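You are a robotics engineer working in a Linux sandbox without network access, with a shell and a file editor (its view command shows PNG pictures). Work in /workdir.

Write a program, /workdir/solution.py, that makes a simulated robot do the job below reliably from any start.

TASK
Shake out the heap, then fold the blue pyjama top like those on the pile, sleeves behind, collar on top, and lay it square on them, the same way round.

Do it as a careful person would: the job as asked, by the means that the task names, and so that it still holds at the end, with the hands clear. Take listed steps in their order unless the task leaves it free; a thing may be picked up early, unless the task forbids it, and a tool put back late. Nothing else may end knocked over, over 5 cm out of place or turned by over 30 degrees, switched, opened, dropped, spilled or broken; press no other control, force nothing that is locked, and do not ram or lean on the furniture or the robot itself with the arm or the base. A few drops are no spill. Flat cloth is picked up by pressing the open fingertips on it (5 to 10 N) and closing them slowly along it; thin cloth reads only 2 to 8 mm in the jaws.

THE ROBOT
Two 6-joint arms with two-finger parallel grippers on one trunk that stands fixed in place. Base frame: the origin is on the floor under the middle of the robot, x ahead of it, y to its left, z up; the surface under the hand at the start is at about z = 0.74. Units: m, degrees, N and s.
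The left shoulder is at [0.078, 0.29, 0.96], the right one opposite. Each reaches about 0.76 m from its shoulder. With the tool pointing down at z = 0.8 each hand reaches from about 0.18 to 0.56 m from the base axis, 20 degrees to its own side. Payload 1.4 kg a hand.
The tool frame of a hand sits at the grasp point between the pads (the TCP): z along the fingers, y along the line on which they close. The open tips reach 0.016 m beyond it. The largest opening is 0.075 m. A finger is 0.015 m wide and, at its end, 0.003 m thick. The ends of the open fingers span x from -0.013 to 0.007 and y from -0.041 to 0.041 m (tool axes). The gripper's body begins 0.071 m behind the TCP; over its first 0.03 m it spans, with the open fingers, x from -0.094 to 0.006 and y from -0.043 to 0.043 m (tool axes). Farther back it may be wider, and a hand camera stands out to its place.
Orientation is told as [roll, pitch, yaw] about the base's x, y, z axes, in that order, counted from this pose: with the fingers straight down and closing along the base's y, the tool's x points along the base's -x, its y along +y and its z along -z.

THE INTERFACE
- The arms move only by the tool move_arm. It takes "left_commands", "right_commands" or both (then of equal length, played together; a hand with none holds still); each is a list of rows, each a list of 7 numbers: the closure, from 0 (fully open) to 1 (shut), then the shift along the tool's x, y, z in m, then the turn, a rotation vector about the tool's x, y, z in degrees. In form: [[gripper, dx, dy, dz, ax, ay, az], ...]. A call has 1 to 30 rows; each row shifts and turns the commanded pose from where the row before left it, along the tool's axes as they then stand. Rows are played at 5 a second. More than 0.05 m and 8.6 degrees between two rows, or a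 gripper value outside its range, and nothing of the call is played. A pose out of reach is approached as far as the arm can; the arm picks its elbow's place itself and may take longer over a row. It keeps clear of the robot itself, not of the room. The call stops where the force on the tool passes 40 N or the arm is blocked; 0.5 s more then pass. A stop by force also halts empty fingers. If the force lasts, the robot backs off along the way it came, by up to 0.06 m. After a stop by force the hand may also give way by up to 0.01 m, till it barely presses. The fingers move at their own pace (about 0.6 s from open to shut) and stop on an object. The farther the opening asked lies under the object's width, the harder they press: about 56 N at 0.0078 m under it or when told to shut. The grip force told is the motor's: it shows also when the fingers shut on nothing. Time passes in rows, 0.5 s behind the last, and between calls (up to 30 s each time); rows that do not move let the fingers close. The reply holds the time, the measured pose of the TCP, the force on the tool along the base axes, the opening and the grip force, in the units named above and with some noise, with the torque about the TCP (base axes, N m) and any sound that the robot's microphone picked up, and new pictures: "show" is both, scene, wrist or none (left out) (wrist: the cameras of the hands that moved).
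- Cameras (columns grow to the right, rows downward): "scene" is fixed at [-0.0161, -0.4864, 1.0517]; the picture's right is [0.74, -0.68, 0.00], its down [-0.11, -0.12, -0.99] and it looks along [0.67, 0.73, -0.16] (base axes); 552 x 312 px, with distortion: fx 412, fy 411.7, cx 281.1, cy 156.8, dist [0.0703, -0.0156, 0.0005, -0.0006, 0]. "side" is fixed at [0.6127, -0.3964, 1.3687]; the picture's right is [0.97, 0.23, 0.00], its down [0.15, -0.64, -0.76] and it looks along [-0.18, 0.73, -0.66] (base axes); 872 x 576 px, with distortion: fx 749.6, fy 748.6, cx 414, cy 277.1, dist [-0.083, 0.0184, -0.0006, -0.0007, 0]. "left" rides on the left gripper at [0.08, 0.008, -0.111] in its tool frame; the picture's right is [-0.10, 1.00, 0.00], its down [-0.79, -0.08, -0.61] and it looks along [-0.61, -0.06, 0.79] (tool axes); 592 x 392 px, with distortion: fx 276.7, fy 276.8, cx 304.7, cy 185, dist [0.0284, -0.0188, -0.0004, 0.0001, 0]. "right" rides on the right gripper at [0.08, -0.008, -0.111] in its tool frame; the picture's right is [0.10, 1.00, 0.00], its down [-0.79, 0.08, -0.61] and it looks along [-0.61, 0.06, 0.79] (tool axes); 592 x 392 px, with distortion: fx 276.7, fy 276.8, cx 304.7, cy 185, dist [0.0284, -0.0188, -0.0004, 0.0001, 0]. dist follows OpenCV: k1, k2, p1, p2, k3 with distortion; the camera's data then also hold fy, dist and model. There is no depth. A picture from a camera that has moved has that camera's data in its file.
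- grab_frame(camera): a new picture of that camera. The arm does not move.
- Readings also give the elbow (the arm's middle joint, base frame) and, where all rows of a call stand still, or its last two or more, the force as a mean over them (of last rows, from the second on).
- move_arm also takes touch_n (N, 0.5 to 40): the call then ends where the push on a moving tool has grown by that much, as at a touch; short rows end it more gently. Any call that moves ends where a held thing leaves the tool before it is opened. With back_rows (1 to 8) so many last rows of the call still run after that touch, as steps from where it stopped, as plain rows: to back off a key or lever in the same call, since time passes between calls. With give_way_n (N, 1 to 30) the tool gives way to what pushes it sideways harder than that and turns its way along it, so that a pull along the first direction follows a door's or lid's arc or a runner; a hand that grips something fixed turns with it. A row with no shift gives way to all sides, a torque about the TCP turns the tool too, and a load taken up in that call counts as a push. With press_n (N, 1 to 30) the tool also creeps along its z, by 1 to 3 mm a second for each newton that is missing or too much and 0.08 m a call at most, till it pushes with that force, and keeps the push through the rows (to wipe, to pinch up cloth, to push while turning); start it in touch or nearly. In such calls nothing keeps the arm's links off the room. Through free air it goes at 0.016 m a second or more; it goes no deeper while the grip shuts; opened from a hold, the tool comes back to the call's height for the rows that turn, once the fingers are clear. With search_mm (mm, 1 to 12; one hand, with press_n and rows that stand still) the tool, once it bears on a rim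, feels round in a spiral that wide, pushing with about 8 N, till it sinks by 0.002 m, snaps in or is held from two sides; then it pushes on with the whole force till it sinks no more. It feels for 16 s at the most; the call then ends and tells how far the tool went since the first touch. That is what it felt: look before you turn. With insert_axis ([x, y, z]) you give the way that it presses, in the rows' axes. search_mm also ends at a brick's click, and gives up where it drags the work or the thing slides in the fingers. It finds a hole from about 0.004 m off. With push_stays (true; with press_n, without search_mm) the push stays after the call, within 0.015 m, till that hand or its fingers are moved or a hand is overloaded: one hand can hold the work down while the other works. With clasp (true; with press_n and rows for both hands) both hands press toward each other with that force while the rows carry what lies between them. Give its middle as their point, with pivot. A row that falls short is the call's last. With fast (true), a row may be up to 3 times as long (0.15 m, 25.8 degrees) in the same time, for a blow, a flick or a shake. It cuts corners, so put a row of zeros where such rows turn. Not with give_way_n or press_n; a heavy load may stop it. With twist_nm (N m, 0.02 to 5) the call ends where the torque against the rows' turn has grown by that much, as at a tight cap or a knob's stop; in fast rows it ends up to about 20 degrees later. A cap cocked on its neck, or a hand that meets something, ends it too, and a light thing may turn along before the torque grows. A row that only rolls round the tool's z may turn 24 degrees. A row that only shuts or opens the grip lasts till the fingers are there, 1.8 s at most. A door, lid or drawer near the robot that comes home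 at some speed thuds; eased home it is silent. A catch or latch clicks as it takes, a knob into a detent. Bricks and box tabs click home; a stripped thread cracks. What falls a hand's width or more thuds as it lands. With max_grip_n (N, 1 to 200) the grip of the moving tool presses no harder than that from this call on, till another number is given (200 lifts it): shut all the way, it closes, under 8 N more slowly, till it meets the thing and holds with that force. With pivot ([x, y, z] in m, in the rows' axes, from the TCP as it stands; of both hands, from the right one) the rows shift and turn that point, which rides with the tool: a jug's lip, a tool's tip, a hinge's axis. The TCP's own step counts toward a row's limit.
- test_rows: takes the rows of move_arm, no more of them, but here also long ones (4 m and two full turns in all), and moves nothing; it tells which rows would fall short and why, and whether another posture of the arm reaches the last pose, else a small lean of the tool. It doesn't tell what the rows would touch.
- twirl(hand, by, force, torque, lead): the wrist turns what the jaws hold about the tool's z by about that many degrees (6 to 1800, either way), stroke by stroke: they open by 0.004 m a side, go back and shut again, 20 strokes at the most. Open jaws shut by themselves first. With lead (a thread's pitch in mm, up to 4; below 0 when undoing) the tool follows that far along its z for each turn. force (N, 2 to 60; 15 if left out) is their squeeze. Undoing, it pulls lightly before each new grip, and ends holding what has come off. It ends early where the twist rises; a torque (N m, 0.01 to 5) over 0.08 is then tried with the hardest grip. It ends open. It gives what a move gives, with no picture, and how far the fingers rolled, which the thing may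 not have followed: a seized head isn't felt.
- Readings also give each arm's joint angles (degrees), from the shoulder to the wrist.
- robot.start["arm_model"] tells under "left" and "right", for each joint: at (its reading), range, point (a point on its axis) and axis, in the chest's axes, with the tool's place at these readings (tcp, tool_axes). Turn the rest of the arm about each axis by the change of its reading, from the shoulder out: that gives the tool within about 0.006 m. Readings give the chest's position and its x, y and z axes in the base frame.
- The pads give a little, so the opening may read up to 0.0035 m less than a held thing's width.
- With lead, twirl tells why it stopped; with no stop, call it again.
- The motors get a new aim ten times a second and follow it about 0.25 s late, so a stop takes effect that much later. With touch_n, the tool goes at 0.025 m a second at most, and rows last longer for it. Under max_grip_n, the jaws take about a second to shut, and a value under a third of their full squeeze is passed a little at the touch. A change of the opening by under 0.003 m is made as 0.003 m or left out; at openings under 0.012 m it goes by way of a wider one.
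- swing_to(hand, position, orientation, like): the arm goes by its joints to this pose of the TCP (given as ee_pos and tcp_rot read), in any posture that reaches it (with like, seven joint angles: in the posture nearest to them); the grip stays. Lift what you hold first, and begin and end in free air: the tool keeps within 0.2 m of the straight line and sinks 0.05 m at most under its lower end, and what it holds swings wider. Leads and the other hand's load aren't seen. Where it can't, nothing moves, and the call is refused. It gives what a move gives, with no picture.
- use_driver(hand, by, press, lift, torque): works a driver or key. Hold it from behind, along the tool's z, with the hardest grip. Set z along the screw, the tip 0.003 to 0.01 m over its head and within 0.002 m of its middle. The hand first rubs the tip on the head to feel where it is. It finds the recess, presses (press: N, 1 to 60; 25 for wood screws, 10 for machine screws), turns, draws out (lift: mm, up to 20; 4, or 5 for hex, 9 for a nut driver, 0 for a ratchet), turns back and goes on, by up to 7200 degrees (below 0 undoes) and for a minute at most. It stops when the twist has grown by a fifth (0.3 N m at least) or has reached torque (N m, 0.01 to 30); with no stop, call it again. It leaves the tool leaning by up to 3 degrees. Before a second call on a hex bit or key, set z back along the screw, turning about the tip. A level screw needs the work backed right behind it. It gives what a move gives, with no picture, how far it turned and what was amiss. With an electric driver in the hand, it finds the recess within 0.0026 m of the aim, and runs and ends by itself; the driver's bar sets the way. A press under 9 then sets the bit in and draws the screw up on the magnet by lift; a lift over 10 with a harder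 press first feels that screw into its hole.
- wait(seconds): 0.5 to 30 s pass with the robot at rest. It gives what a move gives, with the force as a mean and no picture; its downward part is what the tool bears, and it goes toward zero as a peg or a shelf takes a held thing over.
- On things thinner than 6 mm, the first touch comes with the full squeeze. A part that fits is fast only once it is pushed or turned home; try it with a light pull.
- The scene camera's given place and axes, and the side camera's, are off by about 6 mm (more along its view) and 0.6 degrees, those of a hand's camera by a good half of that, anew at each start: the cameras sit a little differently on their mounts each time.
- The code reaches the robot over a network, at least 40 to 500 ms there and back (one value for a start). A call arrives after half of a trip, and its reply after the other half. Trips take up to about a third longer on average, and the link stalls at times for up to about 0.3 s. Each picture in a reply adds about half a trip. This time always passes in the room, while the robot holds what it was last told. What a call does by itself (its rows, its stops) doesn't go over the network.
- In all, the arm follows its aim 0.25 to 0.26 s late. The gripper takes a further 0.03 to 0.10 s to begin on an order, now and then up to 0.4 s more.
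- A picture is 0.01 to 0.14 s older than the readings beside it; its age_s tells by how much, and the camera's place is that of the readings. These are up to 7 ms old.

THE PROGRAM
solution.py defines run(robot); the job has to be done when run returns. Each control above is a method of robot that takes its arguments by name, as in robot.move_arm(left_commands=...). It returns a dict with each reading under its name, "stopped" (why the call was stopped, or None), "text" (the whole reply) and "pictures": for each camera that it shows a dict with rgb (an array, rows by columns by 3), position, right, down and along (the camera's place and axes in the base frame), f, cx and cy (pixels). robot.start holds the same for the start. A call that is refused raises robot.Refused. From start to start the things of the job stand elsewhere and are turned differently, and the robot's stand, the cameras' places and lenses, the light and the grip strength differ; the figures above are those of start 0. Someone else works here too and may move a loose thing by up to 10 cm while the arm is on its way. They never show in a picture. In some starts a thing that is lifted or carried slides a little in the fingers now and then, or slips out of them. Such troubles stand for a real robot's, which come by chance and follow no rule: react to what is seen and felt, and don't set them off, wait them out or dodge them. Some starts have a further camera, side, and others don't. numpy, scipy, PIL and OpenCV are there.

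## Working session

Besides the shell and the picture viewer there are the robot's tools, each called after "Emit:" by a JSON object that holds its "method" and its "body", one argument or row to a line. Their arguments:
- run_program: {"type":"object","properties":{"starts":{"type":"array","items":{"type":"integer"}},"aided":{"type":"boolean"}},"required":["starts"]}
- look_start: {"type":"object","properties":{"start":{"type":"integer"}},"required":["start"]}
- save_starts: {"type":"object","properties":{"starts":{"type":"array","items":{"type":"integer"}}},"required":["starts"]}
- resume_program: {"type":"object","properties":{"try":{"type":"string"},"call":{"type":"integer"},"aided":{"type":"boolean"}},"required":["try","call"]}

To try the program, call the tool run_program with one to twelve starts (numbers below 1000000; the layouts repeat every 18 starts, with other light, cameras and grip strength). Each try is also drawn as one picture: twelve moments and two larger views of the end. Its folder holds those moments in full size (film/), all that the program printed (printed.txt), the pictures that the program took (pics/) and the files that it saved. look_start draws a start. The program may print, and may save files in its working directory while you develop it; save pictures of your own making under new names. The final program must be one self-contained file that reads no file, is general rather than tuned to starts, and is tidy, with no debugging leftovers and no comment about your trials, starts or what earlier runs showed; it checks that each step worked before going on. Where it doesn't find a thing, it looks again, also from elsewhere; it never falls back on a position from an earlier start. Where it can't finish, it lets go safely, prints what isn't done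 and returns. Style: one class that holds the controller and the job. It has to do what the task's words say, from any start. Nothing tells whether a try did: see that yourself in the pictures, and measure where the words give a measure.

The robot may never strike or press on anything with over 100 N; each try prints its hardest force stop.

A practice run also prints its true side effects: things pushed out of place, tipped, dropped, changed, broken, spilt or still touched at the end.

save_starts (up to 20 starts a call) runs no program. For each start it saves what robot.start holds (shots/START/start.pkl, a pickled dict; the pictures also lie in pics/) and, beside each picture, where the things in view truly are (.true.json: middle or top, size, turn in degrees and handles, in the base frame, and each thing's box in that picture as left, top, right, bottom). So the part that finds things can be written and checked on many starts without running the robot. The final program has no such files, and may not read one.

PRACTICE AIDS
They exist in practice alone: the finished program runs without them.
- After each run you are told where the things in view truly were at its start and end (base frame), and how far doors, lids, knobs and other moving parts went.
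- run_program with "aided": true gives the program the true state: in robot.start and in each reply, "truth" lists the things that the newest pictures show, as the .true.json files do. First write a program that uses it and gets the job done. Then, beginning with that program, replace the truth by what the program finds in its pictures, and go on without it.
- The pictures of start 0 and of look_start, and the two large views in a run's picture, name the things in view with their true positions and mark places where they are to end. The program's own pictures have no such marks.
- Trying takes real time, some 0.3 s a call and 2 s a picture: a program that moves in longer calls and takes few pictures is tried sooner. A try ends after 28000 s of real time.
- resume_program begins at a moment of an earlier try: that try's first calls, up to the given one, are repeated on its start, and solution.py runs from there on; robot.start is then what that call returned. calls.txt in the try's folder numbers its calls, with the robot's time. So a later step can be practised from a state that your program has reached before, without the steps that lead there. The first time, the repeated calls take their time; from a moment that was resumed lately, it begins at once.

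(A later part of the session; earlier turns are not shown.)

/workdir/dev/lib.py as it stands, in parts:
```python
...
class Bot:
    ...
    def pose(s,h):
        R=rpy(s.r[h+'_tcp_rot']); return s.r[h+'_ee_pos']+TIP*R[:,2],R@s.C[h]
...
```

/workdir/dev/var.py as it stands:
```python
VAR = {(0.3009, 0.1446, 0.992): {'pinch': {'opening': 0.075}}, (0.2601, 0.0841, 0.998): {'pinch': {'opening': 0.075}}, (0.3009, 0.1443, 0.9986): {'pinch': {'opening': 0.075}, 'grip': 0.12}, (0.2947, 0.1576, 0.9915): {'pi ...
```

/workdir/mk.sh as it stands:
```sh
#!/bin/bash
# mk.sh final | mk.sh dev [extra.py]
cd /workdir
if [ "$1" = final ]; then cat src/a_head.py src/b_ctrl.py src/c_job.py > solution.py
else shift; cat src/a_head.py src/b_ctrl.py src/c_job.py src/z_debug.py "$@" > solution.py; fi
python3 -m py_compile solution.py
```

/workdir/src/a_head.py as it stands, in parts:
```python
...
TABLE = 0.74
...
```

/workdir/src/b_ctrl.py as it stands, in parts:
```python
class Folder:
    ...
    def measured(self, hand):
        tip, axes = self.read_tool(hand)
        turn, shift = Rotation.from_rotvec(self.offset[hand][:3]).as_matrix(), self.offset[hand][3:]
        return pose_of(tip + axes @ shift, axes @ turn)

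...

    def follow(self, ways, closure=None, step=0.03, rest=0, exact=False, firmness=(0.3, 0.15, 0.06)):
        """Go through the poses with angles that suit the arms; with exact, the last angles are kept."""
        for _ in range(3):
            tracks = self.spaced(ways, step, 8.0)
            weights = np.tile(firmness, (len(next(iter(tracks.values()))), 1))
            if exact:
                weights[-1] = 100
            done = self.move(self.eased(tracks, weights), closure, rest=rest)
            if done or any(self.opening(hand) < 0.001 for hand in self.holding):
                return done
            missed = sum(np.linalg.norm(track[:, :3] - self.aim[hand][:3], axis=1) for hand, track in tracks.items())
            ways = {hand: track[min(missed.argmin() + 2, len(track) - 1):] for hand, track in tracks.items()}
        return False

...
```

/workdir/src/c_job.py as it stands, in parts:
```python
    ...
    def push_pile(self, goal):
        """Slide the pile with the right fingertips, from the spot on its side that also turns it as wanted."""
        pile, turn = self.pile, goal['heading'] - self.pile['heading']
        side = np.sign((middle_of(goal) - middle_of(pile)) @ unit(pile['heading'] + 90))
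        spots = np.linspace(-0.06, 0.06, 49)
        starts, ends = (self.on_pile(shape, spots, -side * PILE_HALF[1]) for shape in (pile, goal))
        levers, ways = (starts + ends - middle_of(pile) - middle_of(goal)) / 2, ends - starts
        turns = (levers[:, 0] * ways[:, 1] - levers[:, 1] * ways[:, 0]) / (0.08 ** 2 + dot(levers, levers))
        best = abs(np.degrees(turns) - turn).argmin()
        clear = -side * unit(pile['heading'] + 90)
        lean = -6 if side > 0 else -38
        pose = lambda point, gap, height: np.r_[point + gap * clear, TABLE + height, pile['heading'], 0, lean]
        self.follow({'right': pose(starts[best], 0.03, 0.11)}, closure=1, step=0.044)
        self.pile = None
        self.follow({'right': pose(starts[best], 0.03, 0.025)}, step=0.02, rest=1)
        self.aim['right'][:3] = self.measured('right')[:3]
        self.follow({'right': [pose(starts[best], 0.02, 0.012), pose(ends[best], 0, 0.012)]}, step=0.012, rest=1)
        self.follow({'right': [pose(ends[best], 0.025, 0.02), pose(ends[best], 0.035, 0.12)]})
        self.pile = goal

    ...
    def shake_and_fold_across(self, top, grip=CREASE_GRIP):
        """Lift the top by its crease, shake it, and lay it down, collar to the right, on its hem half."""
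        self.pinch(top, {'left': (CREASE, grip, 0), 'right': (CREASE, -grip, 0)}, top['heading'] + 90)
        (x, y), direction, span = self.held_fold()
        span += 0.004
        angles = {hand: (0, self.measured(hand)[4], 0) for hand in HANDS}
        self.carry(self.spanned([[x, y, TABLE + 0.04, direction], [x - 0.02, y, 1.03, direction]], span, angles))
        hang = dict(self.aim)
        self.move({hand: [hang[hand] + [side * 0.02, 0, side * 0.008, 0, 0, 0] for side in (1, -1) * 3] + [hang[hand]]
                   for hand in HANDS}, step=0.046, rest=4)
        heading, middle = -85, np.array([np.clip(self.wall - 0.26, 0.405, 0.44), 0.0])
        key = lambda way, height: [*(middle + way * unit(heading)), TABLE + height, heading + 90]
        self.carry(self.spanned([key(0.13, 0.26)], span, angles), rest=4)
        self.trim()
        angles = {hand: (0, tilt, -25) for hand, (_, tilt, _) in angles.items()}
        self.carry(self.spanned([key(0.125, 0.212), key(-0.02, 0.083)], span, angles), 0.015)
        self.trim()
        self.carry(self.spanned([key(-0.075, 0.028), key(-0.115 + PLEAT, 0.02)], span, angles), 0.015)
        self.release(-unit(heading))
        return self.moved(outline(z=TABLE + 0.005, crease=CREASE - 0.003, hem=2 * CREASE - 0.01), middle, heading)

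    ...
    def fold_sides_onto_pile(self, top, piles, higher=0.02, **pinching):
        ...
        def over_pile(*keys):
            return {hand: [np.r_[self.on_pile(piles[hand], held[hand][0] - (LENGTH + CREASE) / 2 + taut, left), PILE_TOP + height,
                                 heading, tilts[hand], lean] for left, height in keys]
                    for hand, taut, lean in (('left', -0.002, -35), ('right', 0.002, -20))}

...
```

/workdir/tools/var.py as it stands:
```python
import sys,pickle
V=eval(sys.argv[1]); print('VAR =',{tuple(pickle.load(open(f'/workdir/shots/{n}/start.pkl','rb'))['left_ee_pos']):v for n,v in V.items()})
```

```bash
cd /workdir; python3 - <<'P'
p='src/b_ctrl.py'; s=open(p).read()
s=s.replace("firmness=(0.3, 0.15, 0.06)","firmness=(0.4, 0.12, 0.1)")
open(p,'w').write(s)
p='src/c_job.py'; s=open(p).read()
s=s.replace("""[hang[hand] + [side * 0.02, 0, side * 0.008, 0, 0, 0] for side in (1, -1) * 3] + [hang[hand]]""","""[hang[hand] + [0.035, 0, -0.02, 0, 0, 0], hang[hand]] * 3""")
s=s.replace("heading, tilts[hand], lean] for left","heading, tilts[hand] + 100 * max(height - 0.08, 0), lean] for left")
s=s.replace("""        self.follow({'right': pose(starts[best], 0.03, 0.11)}, closure=1, step=0.044)""","""        self.follow({'right': pose(starts[best], 0.03, 0.11)}, closure=1, step=0.044, exact=True)""")
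open(p,'w').write(s)
P
./mk.sh dev dev/f2.py dev/var.py; python3 tools/dry.py 14 | cut -c1-220 | sed -n '12,16p;36,46p'; (python3 tools/dry.py 0 1 2 3 4 5 6 7 8 > tmp/d1.txt &  python3 tools/dry.py 9 10 11 12 13 14 15 16 17 > tmp/d2.txt; wait); cat tmp/d1.txt tmp/d2.txt | grep -E "=====|STRAIN|WALLS|GOAL|Not" | grep -v " 0.0$" | cut -c1-200
```

```text
#10 23s carry n13 |l [0.441 0.087 1.033] [ 89.  -4. -10.] e[0. 0. 3.] F-1 w4.0 |r [ 0.434 -0.227  1.033] [89.  2. -9.] e[0. 0. 3.] F-0 w4.0
#11 26s shake_an n6 |l [0.441 0.087 1.033] [ 89.  -4. -10.] e[0. 0. 3.] F-1 w4.0 |r [ 0.434 -0.227  1.033] [89.  2. -9.] e[0. 0. 3.] F-0 w4.0
#12 33s carry n25 |l [ 0.596 -0.116  1.003] [  9.  24. -53.] e[ 0. -0.  3.] F-1 w4.0 |r [ 0.284 -0.143  1.003] [ 7.  2. -4.] e[0. 0. 3.] F-0 w4.0
#13 38s carry n21 |l [0.583 0.034 0.823] [  5.   6. -40.] e[0. 0. 0.] F-1 w4.0 |r [0.27  0.006 0.823] [  5.   0. -22.] e[ 0. -0.  0.] F-0 w4.0
#14 40s carry n8 |l [0.577 0.108 0.76 ] [  5.   4. -38.] e[0. 0. 0.] F-1 w4.0 |r [0.264 0.081 0.76 ] [  5.  -3. -10.] e[ 0. -0.  0.] F-0 w4.0
#32 81s pinch n5 |l [0.509 0.106 0.75 ] [-85.  18.   0.] e[0. 0. 3.] F-1 w4.0 T-0.01 lean0.0 |r [ 0.523 -0.054  0.75 ] [-85. -14.  -0.] e[0. 0. 3.] F-0 w4.0 T-0.02 lean-0.0
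#33 86s carry n18 |l [0.392 0.073 1.143] [-70.  32.  12.] e[ 0. -0.  3.] F-1 w4.0 |r [ 0.448 -0.081  1.143] [-71. -12.  28.] e[ 0. -0.  3.] F-0 w4.0
#34 91s carry n18 |l [ 0.41  -0.168  1.155] [-23.  68. -20.] e[ 0. -0.  3.] F-1 w4.0 |r [ 0.562 -0.23   1.155] [-23.  36.  31.] e[0. 0. 3.] F-0 w4.0
#35 96s carry n21 |l [ 0.346 -0.326  0.997] [-23.  42. -42.] e[0. 0. 0.] F-1 w4.0 |r [ 0.498 -0.388  0.997] [-21.  17.  -5.] e[ 0.  0. -0.] F-0 w4.0
#36 98s carry n5 |l [ 0.328 -0.371  0.96 ] [-26.  40. -51.] e[0. 0. 0.] F-1 w4.0 |r [ 0.48  -0.433  0.96 ] [-22.  13.  -6.] e[0. 0. 0.] F-0 w4.0
#37 102s carry n12 |l [ 0.372 -0.261  0.832] [-21.  32. -23.] e[0. 0. 0.] F-1 w4.0 |r [ 0.525 -0.323  0.832] [-20.  -3.   6.] e[0. 0. 0.] F-0 w4.0
#38 104s carry n7 |l [ 0.39  -0.218  0.806] [-22.  37. -20.] e[0. 0. 0.] F-1 w4.0 |r [ 0.542 -0.28   0.806] [-23.  -0.   1.] e[ 0. -0.  0.] F-0 w4.0
#39 105s release n1 |l [ 0.39  -0.218  0.806] [-22.  37. -20.] e[0. 0. 0.] F-1 w41.2 |r [ 0.542 -0.28   0.806] [-23.  -0.   1.] e[ 0. -0.  0.] F-0 w41.2
#40 108s release n7 |l [ 0.401 -0.191  0.916] [-22.  39. -21.] e[0. 0. 0.] F-1 w41.2 |r [ 0.553 -0.252  0.916] [-21.   7.  13.] e[ 0. -0.  0.] F-0 w41.2
#41 111s look_at_ n8 |l [0.3  0.1  1.03] [-30.  16.  -6.] e[ 0. -0. -0.] F-1 w4.0 |r [ 0.365 -0.327  1.   ] [-1.  2.  2.] e[ 0. -0.  0.] F-0 w4.0
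#43 114s push_pil n12 STRAIN 123@((11), (3)) |r [ 0.465 -0.196  0.85 ] [-22.   0. -38.] e[ 0. -0.  0.] F-0 w4.0
===== 0
#11 28s shake_an n6 STRAIN 34@((0), (12)) |l [0.483 0.244 1.033] [ 90.  -1. -11.] e[0. 0. 3.] F-0 w4.0 |r [ 0.48  -0.042  1.033] [ 89.  19. -14.] e[0. 0. 3.] F0 w4.0
GOAL [ 0.441 -0.296] -5.1 0.10999999999999999
#43 117s push_pil n8 STRAIN 87@((7), (3)) |r [ 0.442 -0.171  0.85 ] [ -5.   0. -38.] e[-0. -0.  0.] F0 w4.0
#44 119s push_pil n6 STRAIN 36@((0), (3)) |r [ 0.442 -0.171  0.765] [ -5.  10. -29.] e[-0. -0.  0.] F0 w4.0
WALLS far/left/right [0.07  0.201 0.016] time 128
===== 1
GOAL [ 0.384 -0.353] -22.0 0.05999999999999999
#19 51s push_pil n5 STRAIN 18@((4), (10)) |r [ 0.326 -0.528  0.85 ] [-21.   0.  -6.] e[ 0. -0.  0.] F1 w4.0
#43 113s push_pil n10 STRAIN 57@((9), (3)) |r [ 0.424 -0.234  0.85 ] [-22.   0. -38.] e[-0.  0.  0.] F1 w4.0
WALLS far/left/right [0.025 0.109 0.105] time 123
===== 2
GOAL [ 0.455 -0.29 ] -8.5 0.15
#19 51s push_pil n7 STRAIN 175@((6), (0)) |r [ 0.553 -0.549  0.85 ] [ 8.  0. -6.] e[ 0. -0.  0.] F0 w4.0
#20 54s push_pil n8 STRAIN 118@((0), (0)) |r [ 0.553 -0.549  0.765] [  8.  24. -26.] e[ 0. -0.  0.] F0 w4.0
#43 116s push_pil n9 STRAIN 81@((8), (3)) |r [ 0.422 -0.158  0.85 ] [ -8.   0. -38.] e[-0.  0. -0.] F0 w4.0
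#44 118s push_pil n6 STRAIN 37@((0), (3)) |r [ 0.422 -0.158  0.765] [ -8.  11. -26.] e[-0.  0. -0.] F0 w4.0
WALLS far/left/right [0.028 0.133 0.093] time 128
===== 3
GOAL [ 0.387 -0.328] -14.700000000000001 0.06999999999999998
#19 50s push_pil n5 STRAIN 15@((4), (10)) |r [ 0.325 -0.516  0.85 ] [-7.  0. -6.] e[-0.  0.  0.] F0 w4.0
#43 112s push_pil n8 STRAIN 46@((7), (3)) |r [ 0.418 -0.208  0.85 ] [-15.   0. -38.] e[0. 0. 0.] F0 w4.0
WALLS far/left/right [0.026 0.166 0.079] time 122
===== 4
GOAL [ 0.451 -0.335] -22.0 0.15999999999999995
#19 50s push_pil n5 STRAIN 77@((4), (0)) |r [ 0.446 -0.625  0.85 ] [-20.   0.  -6.] e[0. 0. 0.] F0 w4.0
#20 52s push_pil n6 STRAIN 32@((0), (0)) |r [ 0.446 -0.625  0.765] [-19.   8. -28.] e[0. 0. 0.] F0 w4.0
#43 113s push_pil n11 STRAIN 122@((10), (3)) |r [ 0.461 -0.204  0.85 ] [-22.   0. -38.] e[-0.  0.  0.] F0 w4.0
#44 116s push_pil n8 STRAIN 107@((0), (3)) |r [ 0.461 -0.204  0.765] [-22.  19. -16.] e[0. 0. 0.] F0 w4.0
WALLS far/left/right [0.033 0.092 0.028] time 126
===== 5
GOAL [ 0.417 -0.311] -11.400000000000002 0.14
#43 114s push_pil n8 STRAIN 42@((7), (3)) |r [ 0.402 -0.181  0.85 ] [-11.   0. -38.] e[0. 0. 0.] F0 w4.0
WALLS far/left/right [0.033 0.091 0.11 ] time 125
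===== 6
GOAL [ 0.363 -0.318] -4.800000000000001 0.08000000000000003
WALLS far/left/right [0.025 0.201 0.043] time 122
===== 7
GOAL [ 0.381 -0.31 ] -2.0 0.09999999999999996
WALLS far/left/right [0.027 0.156 0.081] time 123
===== 8
GOAL [ 0.389 -0.307] -5.199999999999999 0.12000000000000008
#43 113s push_pil n6 STRAIN 27@((5), (3)) |r [ 0.411 -0.183  0.85 ] [ -5.   0. -38.] e[0. 0. 0.] F-1 w4.0
WALLS far/left/right [0.03  0.141 0.079] time 123
===== 9
GOAL [ 0.468 -0.29 ] -9.1 0.11
#19 51s push_pil n6 STRAIN 49@((5), (0)) |r [ 0.509 -0.522  0.85 ] [ 3.  0. -6.] e[0. 0. 0.] F0 w4.0
#43 116s push_pil n10 STRAIN 113@((9), (3)) |r [ 0.451 -0.161  0.85 ] [ -9.   0. -38.] e[ 0. -0.  0.] F0 w4.0
#44 119s push_pil n6 STRAIN 70@((0), (3)) |r [ 0.451 -0.161  0.765] [ -9.  16. -22.] e[ 0. -0.  0.] F0 w4.0
WALLS far/left/right [0.048 0.15  0.105] time 128
===== 10
GOAL [ 0.413 -0.313] -11.9 0.08999999999999997
#19 50s push_pil n5 STRAIN 21@((4), (10)) |r [ 0.409 -0.528  0.85 ] [-2.  0. -6.] e[0. 0. 0.] F0 w4.0
#43 112s push_pil n8 STRAIN 51@((7), (3)) |r [ 0.414 -0.186  0.85 ] [-12.   0. -38.] e[ 0. -0.  0.] F0 w4.0
WALLS far/left/right [0.031 0.15  0.092] time 123
===== 11
GOAL [ 0.502 -0.306] -21.0 0.1
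#19 52s push_pil n5 STRAIN 100@((4), (0)) |r [ 0.516 -0.532  0.85 ] [-10.   0.  -6.] e[0. 0. 0.] F0 w4.0
#20 54s push_pil n6 STRAIN 51@((0), (0)) |r [ 0.516 -0.532  0.765] [-10.  13. -20.] e[0. 0. 0.] F0 w4.0
#43 118s push_pil n15 STRAIN 209@((14), (0)) |r [ 0.497 -0.17   0.85 ] [-21.   0. -38.] e[0. 0. 0.] F0 w4.0
#44 121s push_pil n10 STRAIN 158@((0), (0)) |r [ 0.497 -0.17   0.765] [-20.  31.  -5.] e[0. 0. 0.] F0 w4.0
WALLS far/left/right [0.059 0.161 0.069] time 131
===== 12
GOAL [ 0.38  -0.352] -22.0 0.14999999999999997
#19 50s push_pil n5 STRAIN 16@((4), (10)) |r [ 0.306 -0.617  0.85 ] [-10.   0.  -6.] e[ 0. -0.  0.] F-0 w4.0
#43 112s push_pil n9 STRAIN 52@((8), (3)) |r [ 0.42  -0.233  0.85 ] [-22.   0. -38.] e[0. 0. 0.] F-0 w4.0
WALLS far/left/right [0.025 0.133 0.008] time 124
===== 13
GOAL [ 0.444 -0.269] 6.800000000000001 0.11999999999999998
#43 114s push_pil n7 STRAIN 30@((6), (3)) |r [ 0.427 -0.145  0.85 ] [  7.   0. -38.] e[-0. -0.  0.] F-0 w4.0
WALLS far/left/right [0.035 0.166 0.097] time 125
===== 14
GOAL [ 0.455 -0.327] -22.0 0.15000000000000002
#19 50s push_pil n5 STRAIN 58@((4), (0)) |r [ 0.45  -0.607  0.85 ] [-20.   0.  -6.] e[0. 0. 0.] F-0 w4.0
#20 52s push_pil n6 STRAIN 21@((0), (10)) |r [ 0.45  -0.607  0.765] [-19.   8. -28.] e[0. 0. 0.] F-0 w4.0
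#43 114s push_pil n12 STRAIN 123@((11), (3)) |r [ 0.465 -0.196  0.85 ] [-22.   0. -38.] e[ 0. -0.  0.] F-0 w4.0
#44 117s push_pil n8 STRAIN 106@((0), (3)) |r [ 0.465 -0.196  0.765] [-22.  21. -14.] e[ 0. -0.  0.] F-0 w4.0
WALLS far/left/right [0.027 0.051 0.084] time 127
===== 15
GOAL [ 0.454 -0.285] -5.6 0.06
#19 51s push_pil n6 STRAIN 16@((5), (10)) |r [ 0.501 -0.466  0.85 ] [ 1. -0. -6.] e[0. 0. 0.] F-0 w4.0
#43 113s push_pil n8 STRAIN 59@((7), (3)) |r [ 0.414 -0.155  0.85 ] [ -6.   0. -38.] e[ 0. -0.  0.] F-0 w4.0
WALLS far/left/right [0.031 0.197 0.11 ] time 123
===== 16
GOAL [ 0.371 -0.354] -22.0 0.16
#19 50s push_pil n5 STRAIN 19@((4), (10)) |r [ 0.311 -0.632  0.85 ] [-12.   0.  -6.] e[-0.  0.  0.] F-0 w4.0
#43 113s push_pil n8 STRAIN 36@((7), (3)) |r [ 0.404 -0.232  0.85 ] [-22.   0. -38.] e[-0.  0.  0.] F-0 w4.0
WALLS far/left/right [0.027 0.094 0.029] time 125
===== 17
WALLS far/left/right [0.03  0.209 0.053] time 100
```

```bash
cd /workdir; python3 - <<'P'
p='src/c_job.py'; s=open(p).read()
s=s.replace("heading, tilts[hand] + 100 * max(height - 0.08, 0), lean] for left","heading, tilts[hand] + rising * max(height - 0.08, 0), lean] for left")
s=s.replace("for hand, taut, lean in (('left', -0.002, -35), ('right', 0.002, -20))}","for hand, taut, rising, lean in (('left', -0.002, 30, -45), ('right', 0.002, 100, -20))}")
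a=s.index("        lean = -6 if side > 0"); b=s.index("        self.pile = goal")
s=s[:a]+"""        angles = pile['heading'], np.clip(200 * (starts[best, 0] - 0.32), 0, 38), -6 if side > 0 else -36
        pose = lambda point, gap, height: np.r_[point + gap * clear, TABLE + height, angles]
        firm = (0.4, 0.05, 0.6)
        self.follow({'right': pose(starts[best], 0.03, 0.11)}, closure=1, step=0.044, firmness=firm)
        self.pile = None
        self.follow({'right': pose(starts[best], 0.03, 0.025)}, step=0.02, rest=1, firmness=firm)
        self.aim['right'][:3] = self.measured('right')[:3]
        self.follow({'right': [pose(starts[best], 0.02, 0.012), pose(ends[best], 0, 0.012)]}, step=0.012, rest=1, firmness=firm)
        self.follow({'right': [pose(ends[best], 0.025, 0.02), pose(ends[best], 0.035, 0.12)]}, firmness=firm)
"""+s[b:]
open(p,'w').write(s)
P
./mk.sh dev dev/f2.py dev/var.py; (python3 tools/dry.py 0 1 2 3 4 5 6 7 8 > tmp/d1.txt &  python3 tools/dry.py 9 10 11 12 13 14 15 16 17 > tmp/d2.txt; wait); cat tmp/d1.txt tmp/d2.txt | grep -E "=====|STRAIN|WALLS|Not|^#(20|34|36|38|44) " | sed 's/e\[[^]]*\] F[-0-9]* w[0-9.]*//g' | cut -c1-160
```

```text
===== 0
#11 28s shake_an n6 STRAIN 34@((0), (12)) |l [0.483 0.244 1.033] [ 90.  -1. -11.]  |r [ 0.48  -0.042  1.033] [ 89.  19. -14.] 
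#20 55s push_pil n5 |r [ 0.441 -0.532  0.765] [ 7.  8. -6.] 
#34 94s carry n23 |l [ 0.351 -0.157  1.155] [ -7.  51. -25.]  |r [ 0.515 -0.172  1.155] [-1. 37. 24.] 
#36 102s carry n7 |l [ 0.332 -0.376  0.96 ] [ -8.  24. -58.]  |r [ 0.495 -0.39   0.96 ] [-5. 18. -5.] 
#38 107s carry n6 |l [ 0.347 -0.211  0.806] [ -5.  22. -34.]  |r [ 0.51  -0.226  0.806] [-2. -6.  5.] 
#44 119s push_pil n5 |r [ 0.442 -0.171  0.765] [ -5.  14. -36.] 
WALLS far/left/right [0.07  0.201 0.014] time 128
===== 1
#20 53s push_pil n5 |r [ 0.326 -0.528  0.765] [-20.   9.  -7.] 
#34 91s carry n23 |l [ 0.339 -0.194  1.155] [-23.  39. -46.]  |r [ 0.491 -0.256  1.155] [-17.  36.  12.] 
#36 98s carry n5 |l [ 0.257 -0.397  0.96 ] [-24.  18. -70.]  |r [ 0.409 -0.459  0.96 ] [-22.  14.  -7.] 
#38 103s carry n5 |l [ 0.318 -0.244  0.806] [-22.  22. -50.]  |r [ 0.471 -0.306  0.806] [-22.  -9. -14.] 
#44 115s push_pil n5 |r [ 0.424 -0.234  0.765] [-22.  11. -36.] 
WALLS far/left/right [0.025 0.109 0.114] time 124
===== 2
#20 53s push_pil n5 |r [ 0.553 -0.549  0.765] [ 8. 22. -6.] 
#34 93s carry n22 |l [ 0.374 -0.146  1.155] [-10.  54. -20.]  |r [ 0.537 -0.17   1.155] [-11.  33.  35.] 
#36 100s carry n6 |l [ 0.342 -0.363  0.96 ] [ -9.  28. -54.]  |r [ 0.504 -0.387  0.96 ] [-8. 18. -4.] 
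#38 106s carry n7 |l [ 0.366 -0.199  0.806] [ -9.  20. -45.]  |r [ 0.529 -0.224  0.806] [-11.  -2.   4.] 
#44 118s push_pil n5 |r [ 0.422 -0.158  0.765] [ -8.  12. -36.] 
WALLS far/left/right [0.028 0.133 0.088] time 128
===== 3
#20 52s push_pil n5 |r [ 0.325 -0.516  0.765] [-5.  9. -7.] 
#34 90s carry n21 |l [ 0.321 -0.177  1.155] [-16.  41. -35.]  |r [ 0.48  -0.219  1.155] [-14.  32.  19.] 
#36 97s carry n5 |l [ 0.266 -0.389  0.96 ] [-17.  12. -67.]  |r [ 0.425 -0.43   0.96 ] [-15.  12.  -6.] 
#38 102s carry n4 |l [ 0.308 -0.229  0.806] [-15.  19. -47.]  |r [ 0.467 -0.271  0.806] [-15. -11. -11.] 
#44 114s push_pil n5 |r [ 0.418 -0.208  0.765] [-15.  10. -36.] 
WALLS far/left/right [0.026 0.166 0.086] time 122
===== 4
#20 52s push_pil n5 |r [ 0.446 -0.625  0.765] [-20.  27.  -6.] 
#34 92s carry n21 |l [ 0.406 -0.176  1.155] [-23.  41. -46.]  |r [ 0.558 -0.238  1.155] [-24.  35.  31.] 
#36 99s carry n5 |l [ 0.324 -0.379  0.96 ] [-23.  32. -60.]  |r [ 0.476 -0.441  0.96 ] [-22.  10. -10.] 
#38 104s carry n6 |l [ 0.385 -0.226  0.806] [-22.  10. -43.]  |r [ 0.538 -0.288  0.806] [-21.  -3.   8.] 
#44 116s push_pil n5 |r [ 0.461 -0.204  0.765] [-22.  19. -36.] 
WALLS far/left/right [0.033 0.092 0.048] time 127
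===== 5
#20 52s push_pil n5 |r [ 0.47  -0.572  0.765] [ 4.  7. -8.] 
#34 92s carry n21 |l [ 0.343 -0.164  1.155] [-13.  52. -23.]  |r [ 0.504 -0.196  1.155] [-9. 34. 22.] 
#36 100s carry n6 |l [ 0.299 -0.378  0.96 ] [-13.  16. -63.]  |r [ 0.46  -0.411  0.96 ] [-11.  12.  -6.] 
#38 105s carry n5 |l [ 0.332 -0.217  0.806] [-11.  22. -47.]  |r [ 0.493 -0.249  0.806] [-11.  -7.  -7.] 
#44 116s push_pil n5 |r [ 0.402 -0.181  0.765] [-11.   8. -36.] 
WALLS far/left/right [0.033 0.091 0.112] time 126
===== 6
#20 53s push_pil n5 |r [ 0.289 -0.52   0.765] [  5. -11.  -9.] 
#34 90s carry n22 |l [ 0.273 -0.18   1.155] [ -6.  33. -36.]  |r [ 0.437 -0.194  1.155] [-6. 29. 21.] 
#36 97s carry n5 |l [ 0.255 -0.398  0.96 ] [ -7.  -2. -75.]  |r [ 0.418 -0.412  0.96 ] [ -5.   8. -12.] 
#38 102s carry n4 |l [ 0.269 -0.234  0.806] [ -4.  14. -32.]  |r [ 0.432 -0.248  0.806] [ -5. -18.  -8.] 
#44 114s push_pil n5 |r [ 0.399 -0.196  0.765] [ -5.   8. -36.] 
WALLS far/left/right [0.025 0.201 0.049] time 122
===== 7
#20 52s push_pil n5 |r [ 0.317 -0.537  0.765] [ 9. -4. -6.] 
#34 91s carry n22 |l [ 0.284 -0.177  1.155] [ -3.  42. -32.]  |r [ 0.448 -0.182  1.155] [-3. 30. 21.] 
#36 98s carry n6 |l [ 0.276 -0.396  0.96 ] [ -4.   1. -71.]  |r [ 0.44  -0.401  0.96 ] [-2. 12. -7.] 
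#38 103s carry n4 |l [ 0.282 -0.231  0.806] [ -2.   9. -46.]  |r [ 0.446 -0.236  0.806] [ -2. -16.  -7.] 
#44 114s push_pil n5 |r [ 0.41  -0.186  0.765] [ -2.   9. -36.] 
WALLS far/left/right [0.027 0.156 0.082] time 123
===== 8
#20 53s push_pil n5 |r [ 0.347 -0.553  0.765] [ 8.  0. -6.] 
#34 92s carry n23 |l [ 0.3   -0.168  1.155] [ -6.  46. -30.]  |r [ 0.464 -0.183  1.155] [-1. 34. 15.] 
#36 99s carry n5 |l [ 0.28  -0.386  0.96 ] [ -7.   8. -65.]  |r [ 0.444 -0.401  0.96 ] [-4. 18. -2.] 
#38 104s carry n4 |l [ 0.295 -0.222  0.806] [ -5.  15. -50.]  |r [ 0.459 -0.237  0.806] [ -5. -12. -10.] 
#44 116s push_pil n5 |r [ 0.411 -0.183  0.765] [ -5.   9. -36.] 
WALLS far/left/right [0.03  0.141 0.079] time 125
===== 9
#20 53s push_pil n5 |r [ 0.509 -0.522  0.765] [ 2. 10. -9.] 
#34 93s carry n22 |l [ 0.388 -0.146  1.155] [-11.  60. -14.]  |r [ 0.551 -0.172  1.155] [-14.  32.  38.] 
#36 101s carry n6 |l [ 0.354 -0.362  0.96 ] [-11.  23. -60.]  |r [ 0.516 -0.388  0.96 ] [-9. 14. -6.] 
#38 107s carry n8 |l [ 0.38  -0.199  0.806] [ -9.  19. -46.]  |r [ 0.542 -0.225  0.806] [-10.  -0.   8.] 
#44 119s push_pil n5 |r [ 0.451 -0.161  0.765] [ -9.  16. -36.] 
WALLS far/left/right [0.048 0.15  0.109] time 128
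===== 10
#20 52s push_pil n5 |r [ 0.409 -0.528  0.765] [ -3.  15. -10.] 
#34 90s carry n22 |l [ 0.34  -0.165  1.155] [-13.  50. -25.]  |r [ 0.501 -0.199  1.155] [-10.  34.  22.] 
#36 98s carry n7 |l [ 0.295 -0.379  0.96 ] [-15.  19. -61.]  |r [ 0.456 -0.413  0.96 ] [-12.  15.  -3.] 
#38 103s carry n5 |l [ 0.329 -0.218  0.806] [-12.  21. -49.]  |r [ 0.49  -0.252  0.806] [-12.  -7.  -9.] 
#44 115s push_pil n5 |r [ 0.414 -0.186  0.765] [-12.  10. -36.] 
WALLS far/left/right [0.031 0.15  0.102] time 124
===== 11
#20 54s push_pil n5 |r [ 0.516 -0.532  0.765] [-10.  30.  -6.] 
#34 94s carry n26 |l [ 0.453 -0.148  1.155] [-21.  78. -47.]  |r [ 0.607 -0.207  1.155] [-25.  39.  39.] 
#36 102s carry n6 |l [ 0.375 -0.352  0.96 ] [-20.  36. -55.]  |r [ 0.528 -0.411  0.96 ] [-21.  16. -11.] 
#38 108s carry n8 |l [ 0.434 -0.198  0.806] [-21.  24. -52.]  |r [ 0.587 -0.257  0.806] [-25.   9.   6.] 
#44 120s push_pil n5 |r [ 0.497 -0.17   0.765] [-21.  28. -36.] 
WALLS far/left/right [0.059 0.161 0.083] time 130
===== 12
#20 52s push_pil n5 |r [ 0.306 -0.617  0.765] [-8. 10. -7.] 
#34 91s carry n19 |l [ 0.335 -0.193  1.155] [-23.  40. -39.]  |r [ 0.487 -0.255  1.155] [-20.  33.  18.] 
#36 98s carry n5 |l [ 0.253 -0.396  0.96 ] [-25.  17. -70.]  |r [ 0.405 -0.458  0.96 ] [-22.  11.  -8.] 
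#38 103s carry n4 |l [ 0.314 -0.244  0.806] [-22.  22. -48.]  |r [ 0.467 -0.305  0.806] [-22. -10. -13.] 
#44 115s push_pil n5 |r [ 0.42  -0.233  0.765] [-22.  11. -36.] 
WALLS far/left/right [0.025 0.133 0.016] time 125
===== 13
#20 52s push_pil n5 |r [ 0.485 -0.512  0.765] [20. 16. -6.] 
#34 93s carry n25 |l [ 0.328 -0.152  1.155] [  3.  57. -25.]  |r [ 0.491 -0.133  1.155] [ 6. 35. 30.] 
#36 100s carry n6 |l [ 0.353 -0.37   0.96 ] [  6.  19. -61.]  |r [ 0.517 -0.35   0.96 ] [ 8. 19. -7.] 
#38 106s carry n7 |l [ 0.334 -0.206  0.806] [  7.  33. -34.]  |r [ 0.497 -0.186  0.806] [  7.  -4. -10.] 
#44 118s push_pil n5 |r [ 0.427 -0.145  0.765] [  7.  13. -36.] 
WALLS far/left/right [0.035 0.166 0.087] time 128
===== 14
#20 53s push_pil n5 |r [ 0.45  -0.607  0.765] [-20.  27.  -6.] 
#34 92s carry n20 |l [ 0.41  -0.168  1.155] [-23.  49. -36.]  |r [ 0.562 -0.23   1.155] [-26.  32.  36.] 
#36 100s carry n5 |l [ 0.328 -0.371  0.96 ] [-26.  37. -54.]  |r [ 0.48  -0.433  0.96 ] [-22.  10.  -6.] 
#38 105s carry n6 |l [ 0.39  -0.218  0.806] [-22.   8. -45.]  |r [ 0.542 -0.28   0.806] [-22.  -3.   8.] 
#44 117s push_pil n5 |r [ 0.465 -0.196  0.765] [-22.  21. -36.] 
WALLS far/left/right [0.027 0.051 0.104] time 128
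===== 15
#20 53s push_pil n5 |r [ 0.501 -0.466  0.765] [ -2.  13. -11.] 
#34 91s carry n22 |l [ 0.365 -0.145  1.155] [ -5.  62. -15.]  |r [ 0.529 -0.161  1.155] [-7. 34. 33.] 
#36 99s carry n6 |l [ 0.344 -0.363  0.96 ] [ -6.  22. -57.]  |r [ 0.507 -0.379  0.96 ] [-5. 17. -4.] 
#38 104s carry n6 |l [ 0.36  -0.199  0.806] [ -6.  21. -42.]  |r [ 0.524 -0.215  0.806] [-8. -3.  5.] 
#44 116s push_pil n5 |r [ 0.414 -0.155  0.765] [ -6.  11. -36.] 
WALLS far/left/right [0.031 0.197 0.118] time 124
===== 16
#20 52s push_pil n5 |r [ 0.311 -0.632  0.765] [-10.  12.  -7.] 
#34 92s carry n22 |l [ 0.325 -0.195  1.155] [-23.  47. -31.]  |r [ 0.478 -0.257  1.155] [-20.  33.  17.] 
#36 99s carry n5 |l [ 0.243 -0.398  0.96 ] [-28.  23. -65.]  |r [ 0.396 -0.46   0.96 ] [-22.  26.   1.] 
#38 104s carry n4 |l [ 0.305 -0.245  0.806] [-22.  26. -47.]  |r [ 0.457 -0.307  0.806] [-22.  -8. -16.] 
#44 116s push_pil n5 |r [ 0.404 -0.232  0.765] [-22.   8. -36.] 
WALLS far/left/right [0.027 0.094 0.039] time 126
===== 17
#20 55s  n3 |l [ 0.386 -0.2    0.962] [-32.  26. -30.]  |r [ 0.513 -0.282  0.962] [-30.   1.  16.] 
#34 97s release n7 |l [ 0.389 -0.182  0.916] [-32.  19. -40.]  |r [ 0.527 -0.271  0.916] [-30.   2.   8.] 
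WALLS far/left/right [0.03  0.209 0.051] time 100
```

Emit:
{"method": "run_program", "body": {
  "starts": [14,13,17,7,19,9,10,20,21,23,24,1002],
  "aided": true
}}

```text
start 14: the program ran to its end; ended at 176 s after 154 calls; force stops 3, the hardest at 40 N; side effects: none; picture: runs/013_start14/film.png
truly, at the start (base frame, m): blue pyjama top middle [0.469, -0.07, 0.742], its own corners (two of the hem, then the upper outer ends) [[0.241, 0.101, 0.742], [0.234, -0.232, 0.742], [0.578, -0.325, 0.743], [0.589, 0.179, 0.743]], the middle of its top edge [0.672, -0.075, 0.742], 100% lying open; folded green pyjama top middle [0.458, -0.477, 0.771], turned -110.0 degrees; folded red pyjama top middle [0.457, -0.47, 0.75], turned -113.0 degrees
truly, at the end (base frame, m): blue pyjama top middle [0.442, -0.443, 0.795], its own corners (two of the hem, then the upper outer ends) [[0.561, -0.451, 0.783], [0.501, -0.45, 0.783], [0.447, -0.413, 0.782], [0.483, -0.496, 0.789]], the middle of its top edge [0.541, -0.48, 0.785], 28% lying open; folded green pyjama top middle [0.459, -0.446, 0.771], turned -113.0 degrees; folded red pyjama top middle [0.451, -0.449, 0.75], turned -112.0 degrees
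real 1452

start 13: the program ran to its end; ended at 133 s after 95 calls; force stops 0; side effects: pyjama pile was pushed out of place; pyjama pile is still touched; pyjama top is still touched; picture: runs/013_start13/film.png
truly, at the start (base frame, m): blue pyjama top middle [0.474, 0.042, 0.742], its own corners (two of the hem, then the upper outer ends) [[0.245, 0.211, 0.742], [0.241, -0.122, 0.742], [0.586, -0.212, 0.743], [0.592, 0.293, 0.743]], the middle of its top edge [0.677, 0.039, 0.742], 100% lying open; folded green pyjama top middle [0.461, -0.388, 0.771], turned -70.0 degrees; folded red pyjama top middle [0.458, -0.383, 0.75], turned -73.0 degrees
truly, at the end (base frame, m): blue pyjama top middle [0.451, -0.027, 0.751], its own corners (two of the hem, then the upper outer ends) [[0.571, -0.1, 0.742], [0.324, -0.149, 0.742], [0.263, -0.084, 0.741], [0.6, 0.008, 0.741]], the middle of its top edge [0.502, -0.105, 0.746], 40% lying open; folded green pyjama top middle [0.46, -0.256, 0.77], turned -86.0 degrees; folded red pyjama top middle [0.455, -0.262, 0.75], turned -85.0 degrees
Not done: a pinch did not take
real 983

start 17: the program ran to its end; ended at 27 s after 20 calls; force stops 0; side effects: none; picture: runs/013_start17/film.png
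truly, at the start (base frame, m): blue pyjama top middle [0.45, 0.125, 0.742], its own corners (two of the hem, then the upper outer ends) [[0.222, 0.295, 0.742], [0.216, -0.038, 0.742], [0.56, -0.13, 0.743], [0.569, 0.375, 0.743]], the middle of its top edge [0.653, 0.121, 0.742], 100% lying open; folded green pyjama top middle [0.417, -0.326, 0.771], turned -123.0 degrees; folded red pyjama top middle [0.415, -0.318, 0.75], turned -125.0 degrees
truly, at the end (base frame, m): blue pyjama top middle [0.45, 0.125, 0.742], its own corners (two of the hem, then the upper outer ends) [[0.222, 0.295, 0.742], [0.216, -0.038, 0.742], [0.56, -0.13, 0.743], [0.569, 0.375, 0.743]], the middle of its top edge [0.653, 0.121, 0.742], 100% lying open; folded green pyjama top middle [0.417, -0.326, 0.771], turned -123.0 degrees; folded red pyjama top middle [0.415, -0.318, 0.75], turned -125.0 degrees
Not done: the pile was not found
real 90

start 7: the program ran to its end; ended at 123 s after 93 calls; force stops 0; side effects: pyjama pile was pushed out of place; pyjama top is still touched; picture: runs/013_start7/film.png
truly, at the start (base frame, m): blue pyjama top middle [0.419, 0.032, 0.742], its own corners (two of the hem, then the upper outer ends) [[0.189, 0.2, 0.742], [0.187, -0.133, 0.742], [0.531, -0.221, 0.743], [0.535, 0.283, 0.743]], the middle of its top edge [0.622, 0.031, 0.742], 100% lying open; folded green pyjama top middle [0.349, -0.405, 0.771], turned -81.0 degrees; folded red pyjama top middle [0.349, -0.396, 0.75], turned -84.0 degrees
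truly, at the end (base frame, m): blue pyjama top middle [0.425, -0.034, 0.751], its own corners (two of the hem, then the upper outer ends) [[0.559, -0.108, 0.742], [0.298, -0.128, 0.741], [0.243, -0.058, 0.741], [0.58, -0.024, 0.741]], the middle of its top edge [0.456, -0.119, 0.746], 38% lying open; folded green pyjama top middle [0.367, -0.313, 0.771], turned -90.0 degrees; folded red pyjama top middle [0.361, -0.329, 0.75], turned -92.0 degrees
Not done: a pinch did not take
real 871

start 19: the program ran to its end; ended at 155 s after 106 calls; force stops 0; side effects: pyjama pile was pushed out of place; pyjama top is still touched; picture: runs/013_start19/film.png
truly, at the start (base frame, m): blue pyjama top middle [0.414, -0.014, 0.742], its own corners (two of the hem, then the upper outer ends) [[0.175, 0.141, 0.742], [0.191, -0.191, 0.742], [0.541, -0.26, 0.743], [0.516, 0.244, 0.742]], the middle of its top edge [0.617, -0.004, 0.742], 100% lying open; folded green pyjama top middle [0.366, -0.41, 0.771], turned -111.0 degrees; folded red pyjama top middle [0.364, -0.403, 0.75], turned -114.0 degrees
truly, at the end (base frame, m): blue pyjama top middle [0.425, -0.062, 0.757], its own corners (two of the hem, then the upper outer ends) [[0.56, -0.082, 0.747], [0.298, -0.116, 0.752], [0.255, -0.06, 0.741], [0.587, -0.05, 0.741]], the middle of its top edge [0.438, -0.151, 0.742], 32% lying open; folded green pyjama top middle [0.388, -0.338, 0.771], turned -108.0 degrees; folded red pyjama top middle [0.381, -0.344, 0.75], turned -110.0 degrees
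Not done: a pinch did not take
real 1067

start 9: the program ran to its end; ended at 193 s after 150 calls; force stops 2, the hardest at 40 N; side effects: none; picture: runs/013_start9/film.png
truly, at the start (base frame, m): blue pyjama top middle [0.499, 0.022, 0.742], its own corners (two of the hem, then the upper outer ends) [[0.268, 0.19, 0.742], [0.267, -0.143, 0.742], [0.612, -0.231, 0.743], [0.615, 0.274, 0.743]], the middle of its top edge [0.702, 0.021, 0.742], 100% lying open; folded green pyjama top middle [0.49, -0.398, 0.771], turned -87.0 degrees; folded red pyjama top middle [0.489, -0.394, 0.75], turned -90.0 degrees
truly, at the end (base frame, m): blue pyjama top middle [0.486, -0.388, 0.796], its own corners (two of the hem, then the upper outer ends) [[0.577, -0.358, 0.783], [0.572, -0.364, 0.783], [0.517, -0.342, 0.782], [0.5, -0.427, 0.805]], the middle of its top edge [0.595, -0.378, 0.785], 27% lying open; folded green pyjama top middle [0.487, -0.394, 0.771], turned -89.0 degrees; folded red pyjama top middle [0.487, -0.4, 0.75], turned -88.0 degrees
real 1386

start 10: the program ran to its end; ended at 182 s after 136 calls; force stops 3, the hardest at 40 N; side effects: none; picture: runs/013_start10/film.png
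truly, at the start (base frame, m): blue pyjama top middle [0.446, 0.027, 0.742], its own corners (two of the hem, then the upper outer ends) [[0.208, 0.184, 0.742], [0.222, -0.149, 0.742], [0.571, -0.22, 0.743], [0.55, 0.284, 0.743]], the middle of its top edge [0.649, 0.035, 0.742], 100% lying open; folded green pyjama top middle [0.413, -0.403, 0.771], turned -92.0 degrees; folded red pyjama top middle [0.411, -0.402, 0.75], turned -94.0 degrees
truly, at the end (base frame, m): blue pyjama top middle [0.431, -0.395, 0.795], its own corners (two of the hem, then the upper outer ends) [[0.533, -0.369, 0.782], [0.536, -0.404, 0.763], [0.477, -0.329, 0.783], [0.44, -0.441, 0.793]], the middle of its top edge [0.535, -0.392, 0.789], 25% lying open; folded green pyjama top middle [0.414, -0.395, 0.771], turned -95.0 degrees; folded red pyjama top middle [0.409, -0.397, 0.75], turned -94.0 degrees
real 1341

start 20: the program ran to its end; ended at 176 s after 98 calls; force stops 9, the hardest at 45 N; side effects: pyjama pile was pushed out of place; pyjama pile was pushed out of place; picture: runs/013_start20/film.png
truly, at the start (base frame, m): blue pyjama top middle [0.463, 0.007, 0.742], its own corners (two of the hem, then the upper outer ends) [[0.238, 0.182, 0.742], [0.225, -0.151, 0.742], [0.568, -0.25, 0.743], [0.588, 0.254, 0.743]], the middle of its top edge [0.666, -0.001, 0.742], 100% lying open; folded green pyjama top middle [0.511, -0.429, 0.771], turned -82.0 degrees; folded red pyjama top middle [0.511, -0.42, 0.75], turned -84.0 degrees
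truly, at the end (base frame, m): blue pyjama top middle [0.429, -0.016, 0.747], its own corners (two of the hem, then the upper outer ends) [[0.591, -0.095, 0.742], [0.285, -0.096, 0.742], [0.247, -0.045, 0.741], [0.612, -0.009, 0.741]], the middle of its top edge [0.445, -0.133, 0.742], 54% lying open; folded green pyjama top middle [0.58, -0.581, 0.771], turned -87.0 degrees; folded red pyjama top middle [0.582, -0.513, 0.75], turned -74.0 degrees
Not done: the pile was not found
real 1129

start 21: the program ran to its end; ended at 116 s after 108 calls; force stops 0; side effects: pyjama top is still touched; picture: runs/013_start21/film.png
truly, at the start (base frame, m): blue pyjama top middle [0.418, 0.044, 0.742], its own corners (two of the hem, then the upper outer ends) [[0.191, 0.216, 0.742], [0.182, -0.117, 0.742], [0.526, -0.212, 0.743], [0.539, 0.293, 0.743]], the middle of its top edge [0.621, 0.038, 0.742], 100% lying open; folded green pyjama top middle [0.365, -0.395, 0.771], turned -97.0 degrees; folded red pyjama top middle [0.363, -0.398, 0.75], turned -100.0 degrees
truly, at the end (base frame, m): blue pyjama top middle [0.415, -0.034, 0.752], its own corners (two of the hem, then the upper outer ends) [[0.568, -0.075, 0.749], [0.312, -0.147, 0.742], [0.248, -0.046, 0.741], [0.573, -0.025, 0.741]], the middle of its top edge [0.432, -0.11, 0.745], 34% lying open; folded green pyjama top middle [0.377, -0.335, 0.771], turned -98.0 degrees; folded red pyjama top middle [0.373, -0.35, 0.75], turned -100.0 degrees
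Not done: a pinch did not take
real 918

start 23: the program ran to its end; ended at 233 s after 176 calls; force stops 2, the hardest at 40 N; side effects: pyjama pile was pushed out of place; picture: runs/013_start23/film.png
truly, at the start (base frame, m): blue pyjama top middle [0.447, -0.032, 0.742], its own corners (two of the hem, then the upper outer ends) [[0.217, 0.136, 0.742], [0.214, -0.197, 0.742], [0.56, -0.286, 0.743], [0.564, 0.219, 0.743]], the middle of its top edge [0.65, -0.034, 0.742], 100% lying open; folded green pyjama top middle [0.446, -0.448, 0.771], turned -86.0 degrees; folded red pyjama top middle [0.446, -0.443, 0.75], turned -89.0 degrees
truly, at the end (base frame, m): blue pyjama top middle [0.412, -0.449, 0.787], its own corners (two of the hem, then the upper outer ends) [[0.494, -0.385, 0.75], [0.461, -0.449, 0.783], [0.411, -0.414, 0.783], [0.45, -0.394, 0.781]], the middle of its top edge [0.517, -0.484, 0.787], 27% lying open; folded green pyjama top middle [0.408, -0.488, 0.771], turned -98.0 degrees; folded red pyjama top middle [0.406, -0.498, 0.75], turned -98.0 degrees
real 1668

start 24: the program ran to its end; ended at 201 s after 137 calls; force stops 0; side effects: none; picture: runs/013_start24/film.png
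truly, at the start (base frame, m): blue pyjama top middle [0.409, 0.086, 0.742], its own corners (two of the hem, then the upper outer ends) [[0.17, 0.242, 0.742], [0.186, -0.091, 0.742], [0.536, -0.161, 0.743], [0.512, 0.344, 0.743]], the middle of its top edge [0.612, 0.096, 0.742], 100% lying open; folded green pyjama top middle [0.333, -0.392, 0.771], turned -86.0 degrees; folded red pyjama top middle [0.333, -0.386, 0.75], turned -89.0 degrees
truly, at the end (base frame, m): blue pyjama top middle [0.311, -0.327, 0.794], its own corners (two of the hem, then the upper outer ends) [[0.371, -0.323, 0.796], [0.374, -0.323, 0.787], [0.396, -0.277, 0.783], [0.316, -0.367, 0.793]], the middle of its top edge [0.432, -0.325, 0.783], 28% lying open; folded green pyjama top middle [0.346, -0.347, 0.771], turned -91.0 degrees; folded red pyjama top middle [0.341, -0.357, 0.75], turned -93.0 degrees
real 1403

start 1002: the program ran to its end; ended at 194 s after 167 calls; force stops 0; side effects: none; picture: runs/013_start1002/film.png
truly, at the start (base frame, m): blue pyjama top middle [0.411, 0.009, 0.742], its own corners (two of the hem, then the upper outer ends) [[0.187, 0.185, 0.742], [0.173, -0.148, 0.742], [0.515, -0.248, 0.743], [0.536, 0.256, 0.743]], the middle of its top edge [0.614, 0.0, 0.742], 100% lying open; folded green pyjama top middle [0.338, -0.496, 0.771], turned -100.0 degrees; folded red pyjama top middle [0.337, -0.497, 0.75], turned -102.0 degrees
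truly, at the end (base frame, m): blue pyjama top middle [0.332, -0.427, 0.784], its own corners (two of the hem, then the upper outer ends) [[0.356, -0.423, 0.758], [0.463, -0.44, 0.766], [0.402, -0.38, 0.741], [0.325, -0.389, 0.759]], the middle of its top edge [0.428, -0.507, 0.793], 21% lying open; folded green pyjama top middle [0.319, -0.525, 0.771], turned -107.0 degrees; folded red pyjama top middle [0.314, -0.525, 0.75], turned -108.0 degrees; bathroom door lever middle [-0.012, -0.819, 1.021], turned to -0.0 degrees (shut 0.0, open 40.0)
truly, parts that move: bathroom door lever turns from 0 (shut) to 40 (open) degrees: -0 at the start, -0 to -0 on the way, -0 at the end
real 1479
```

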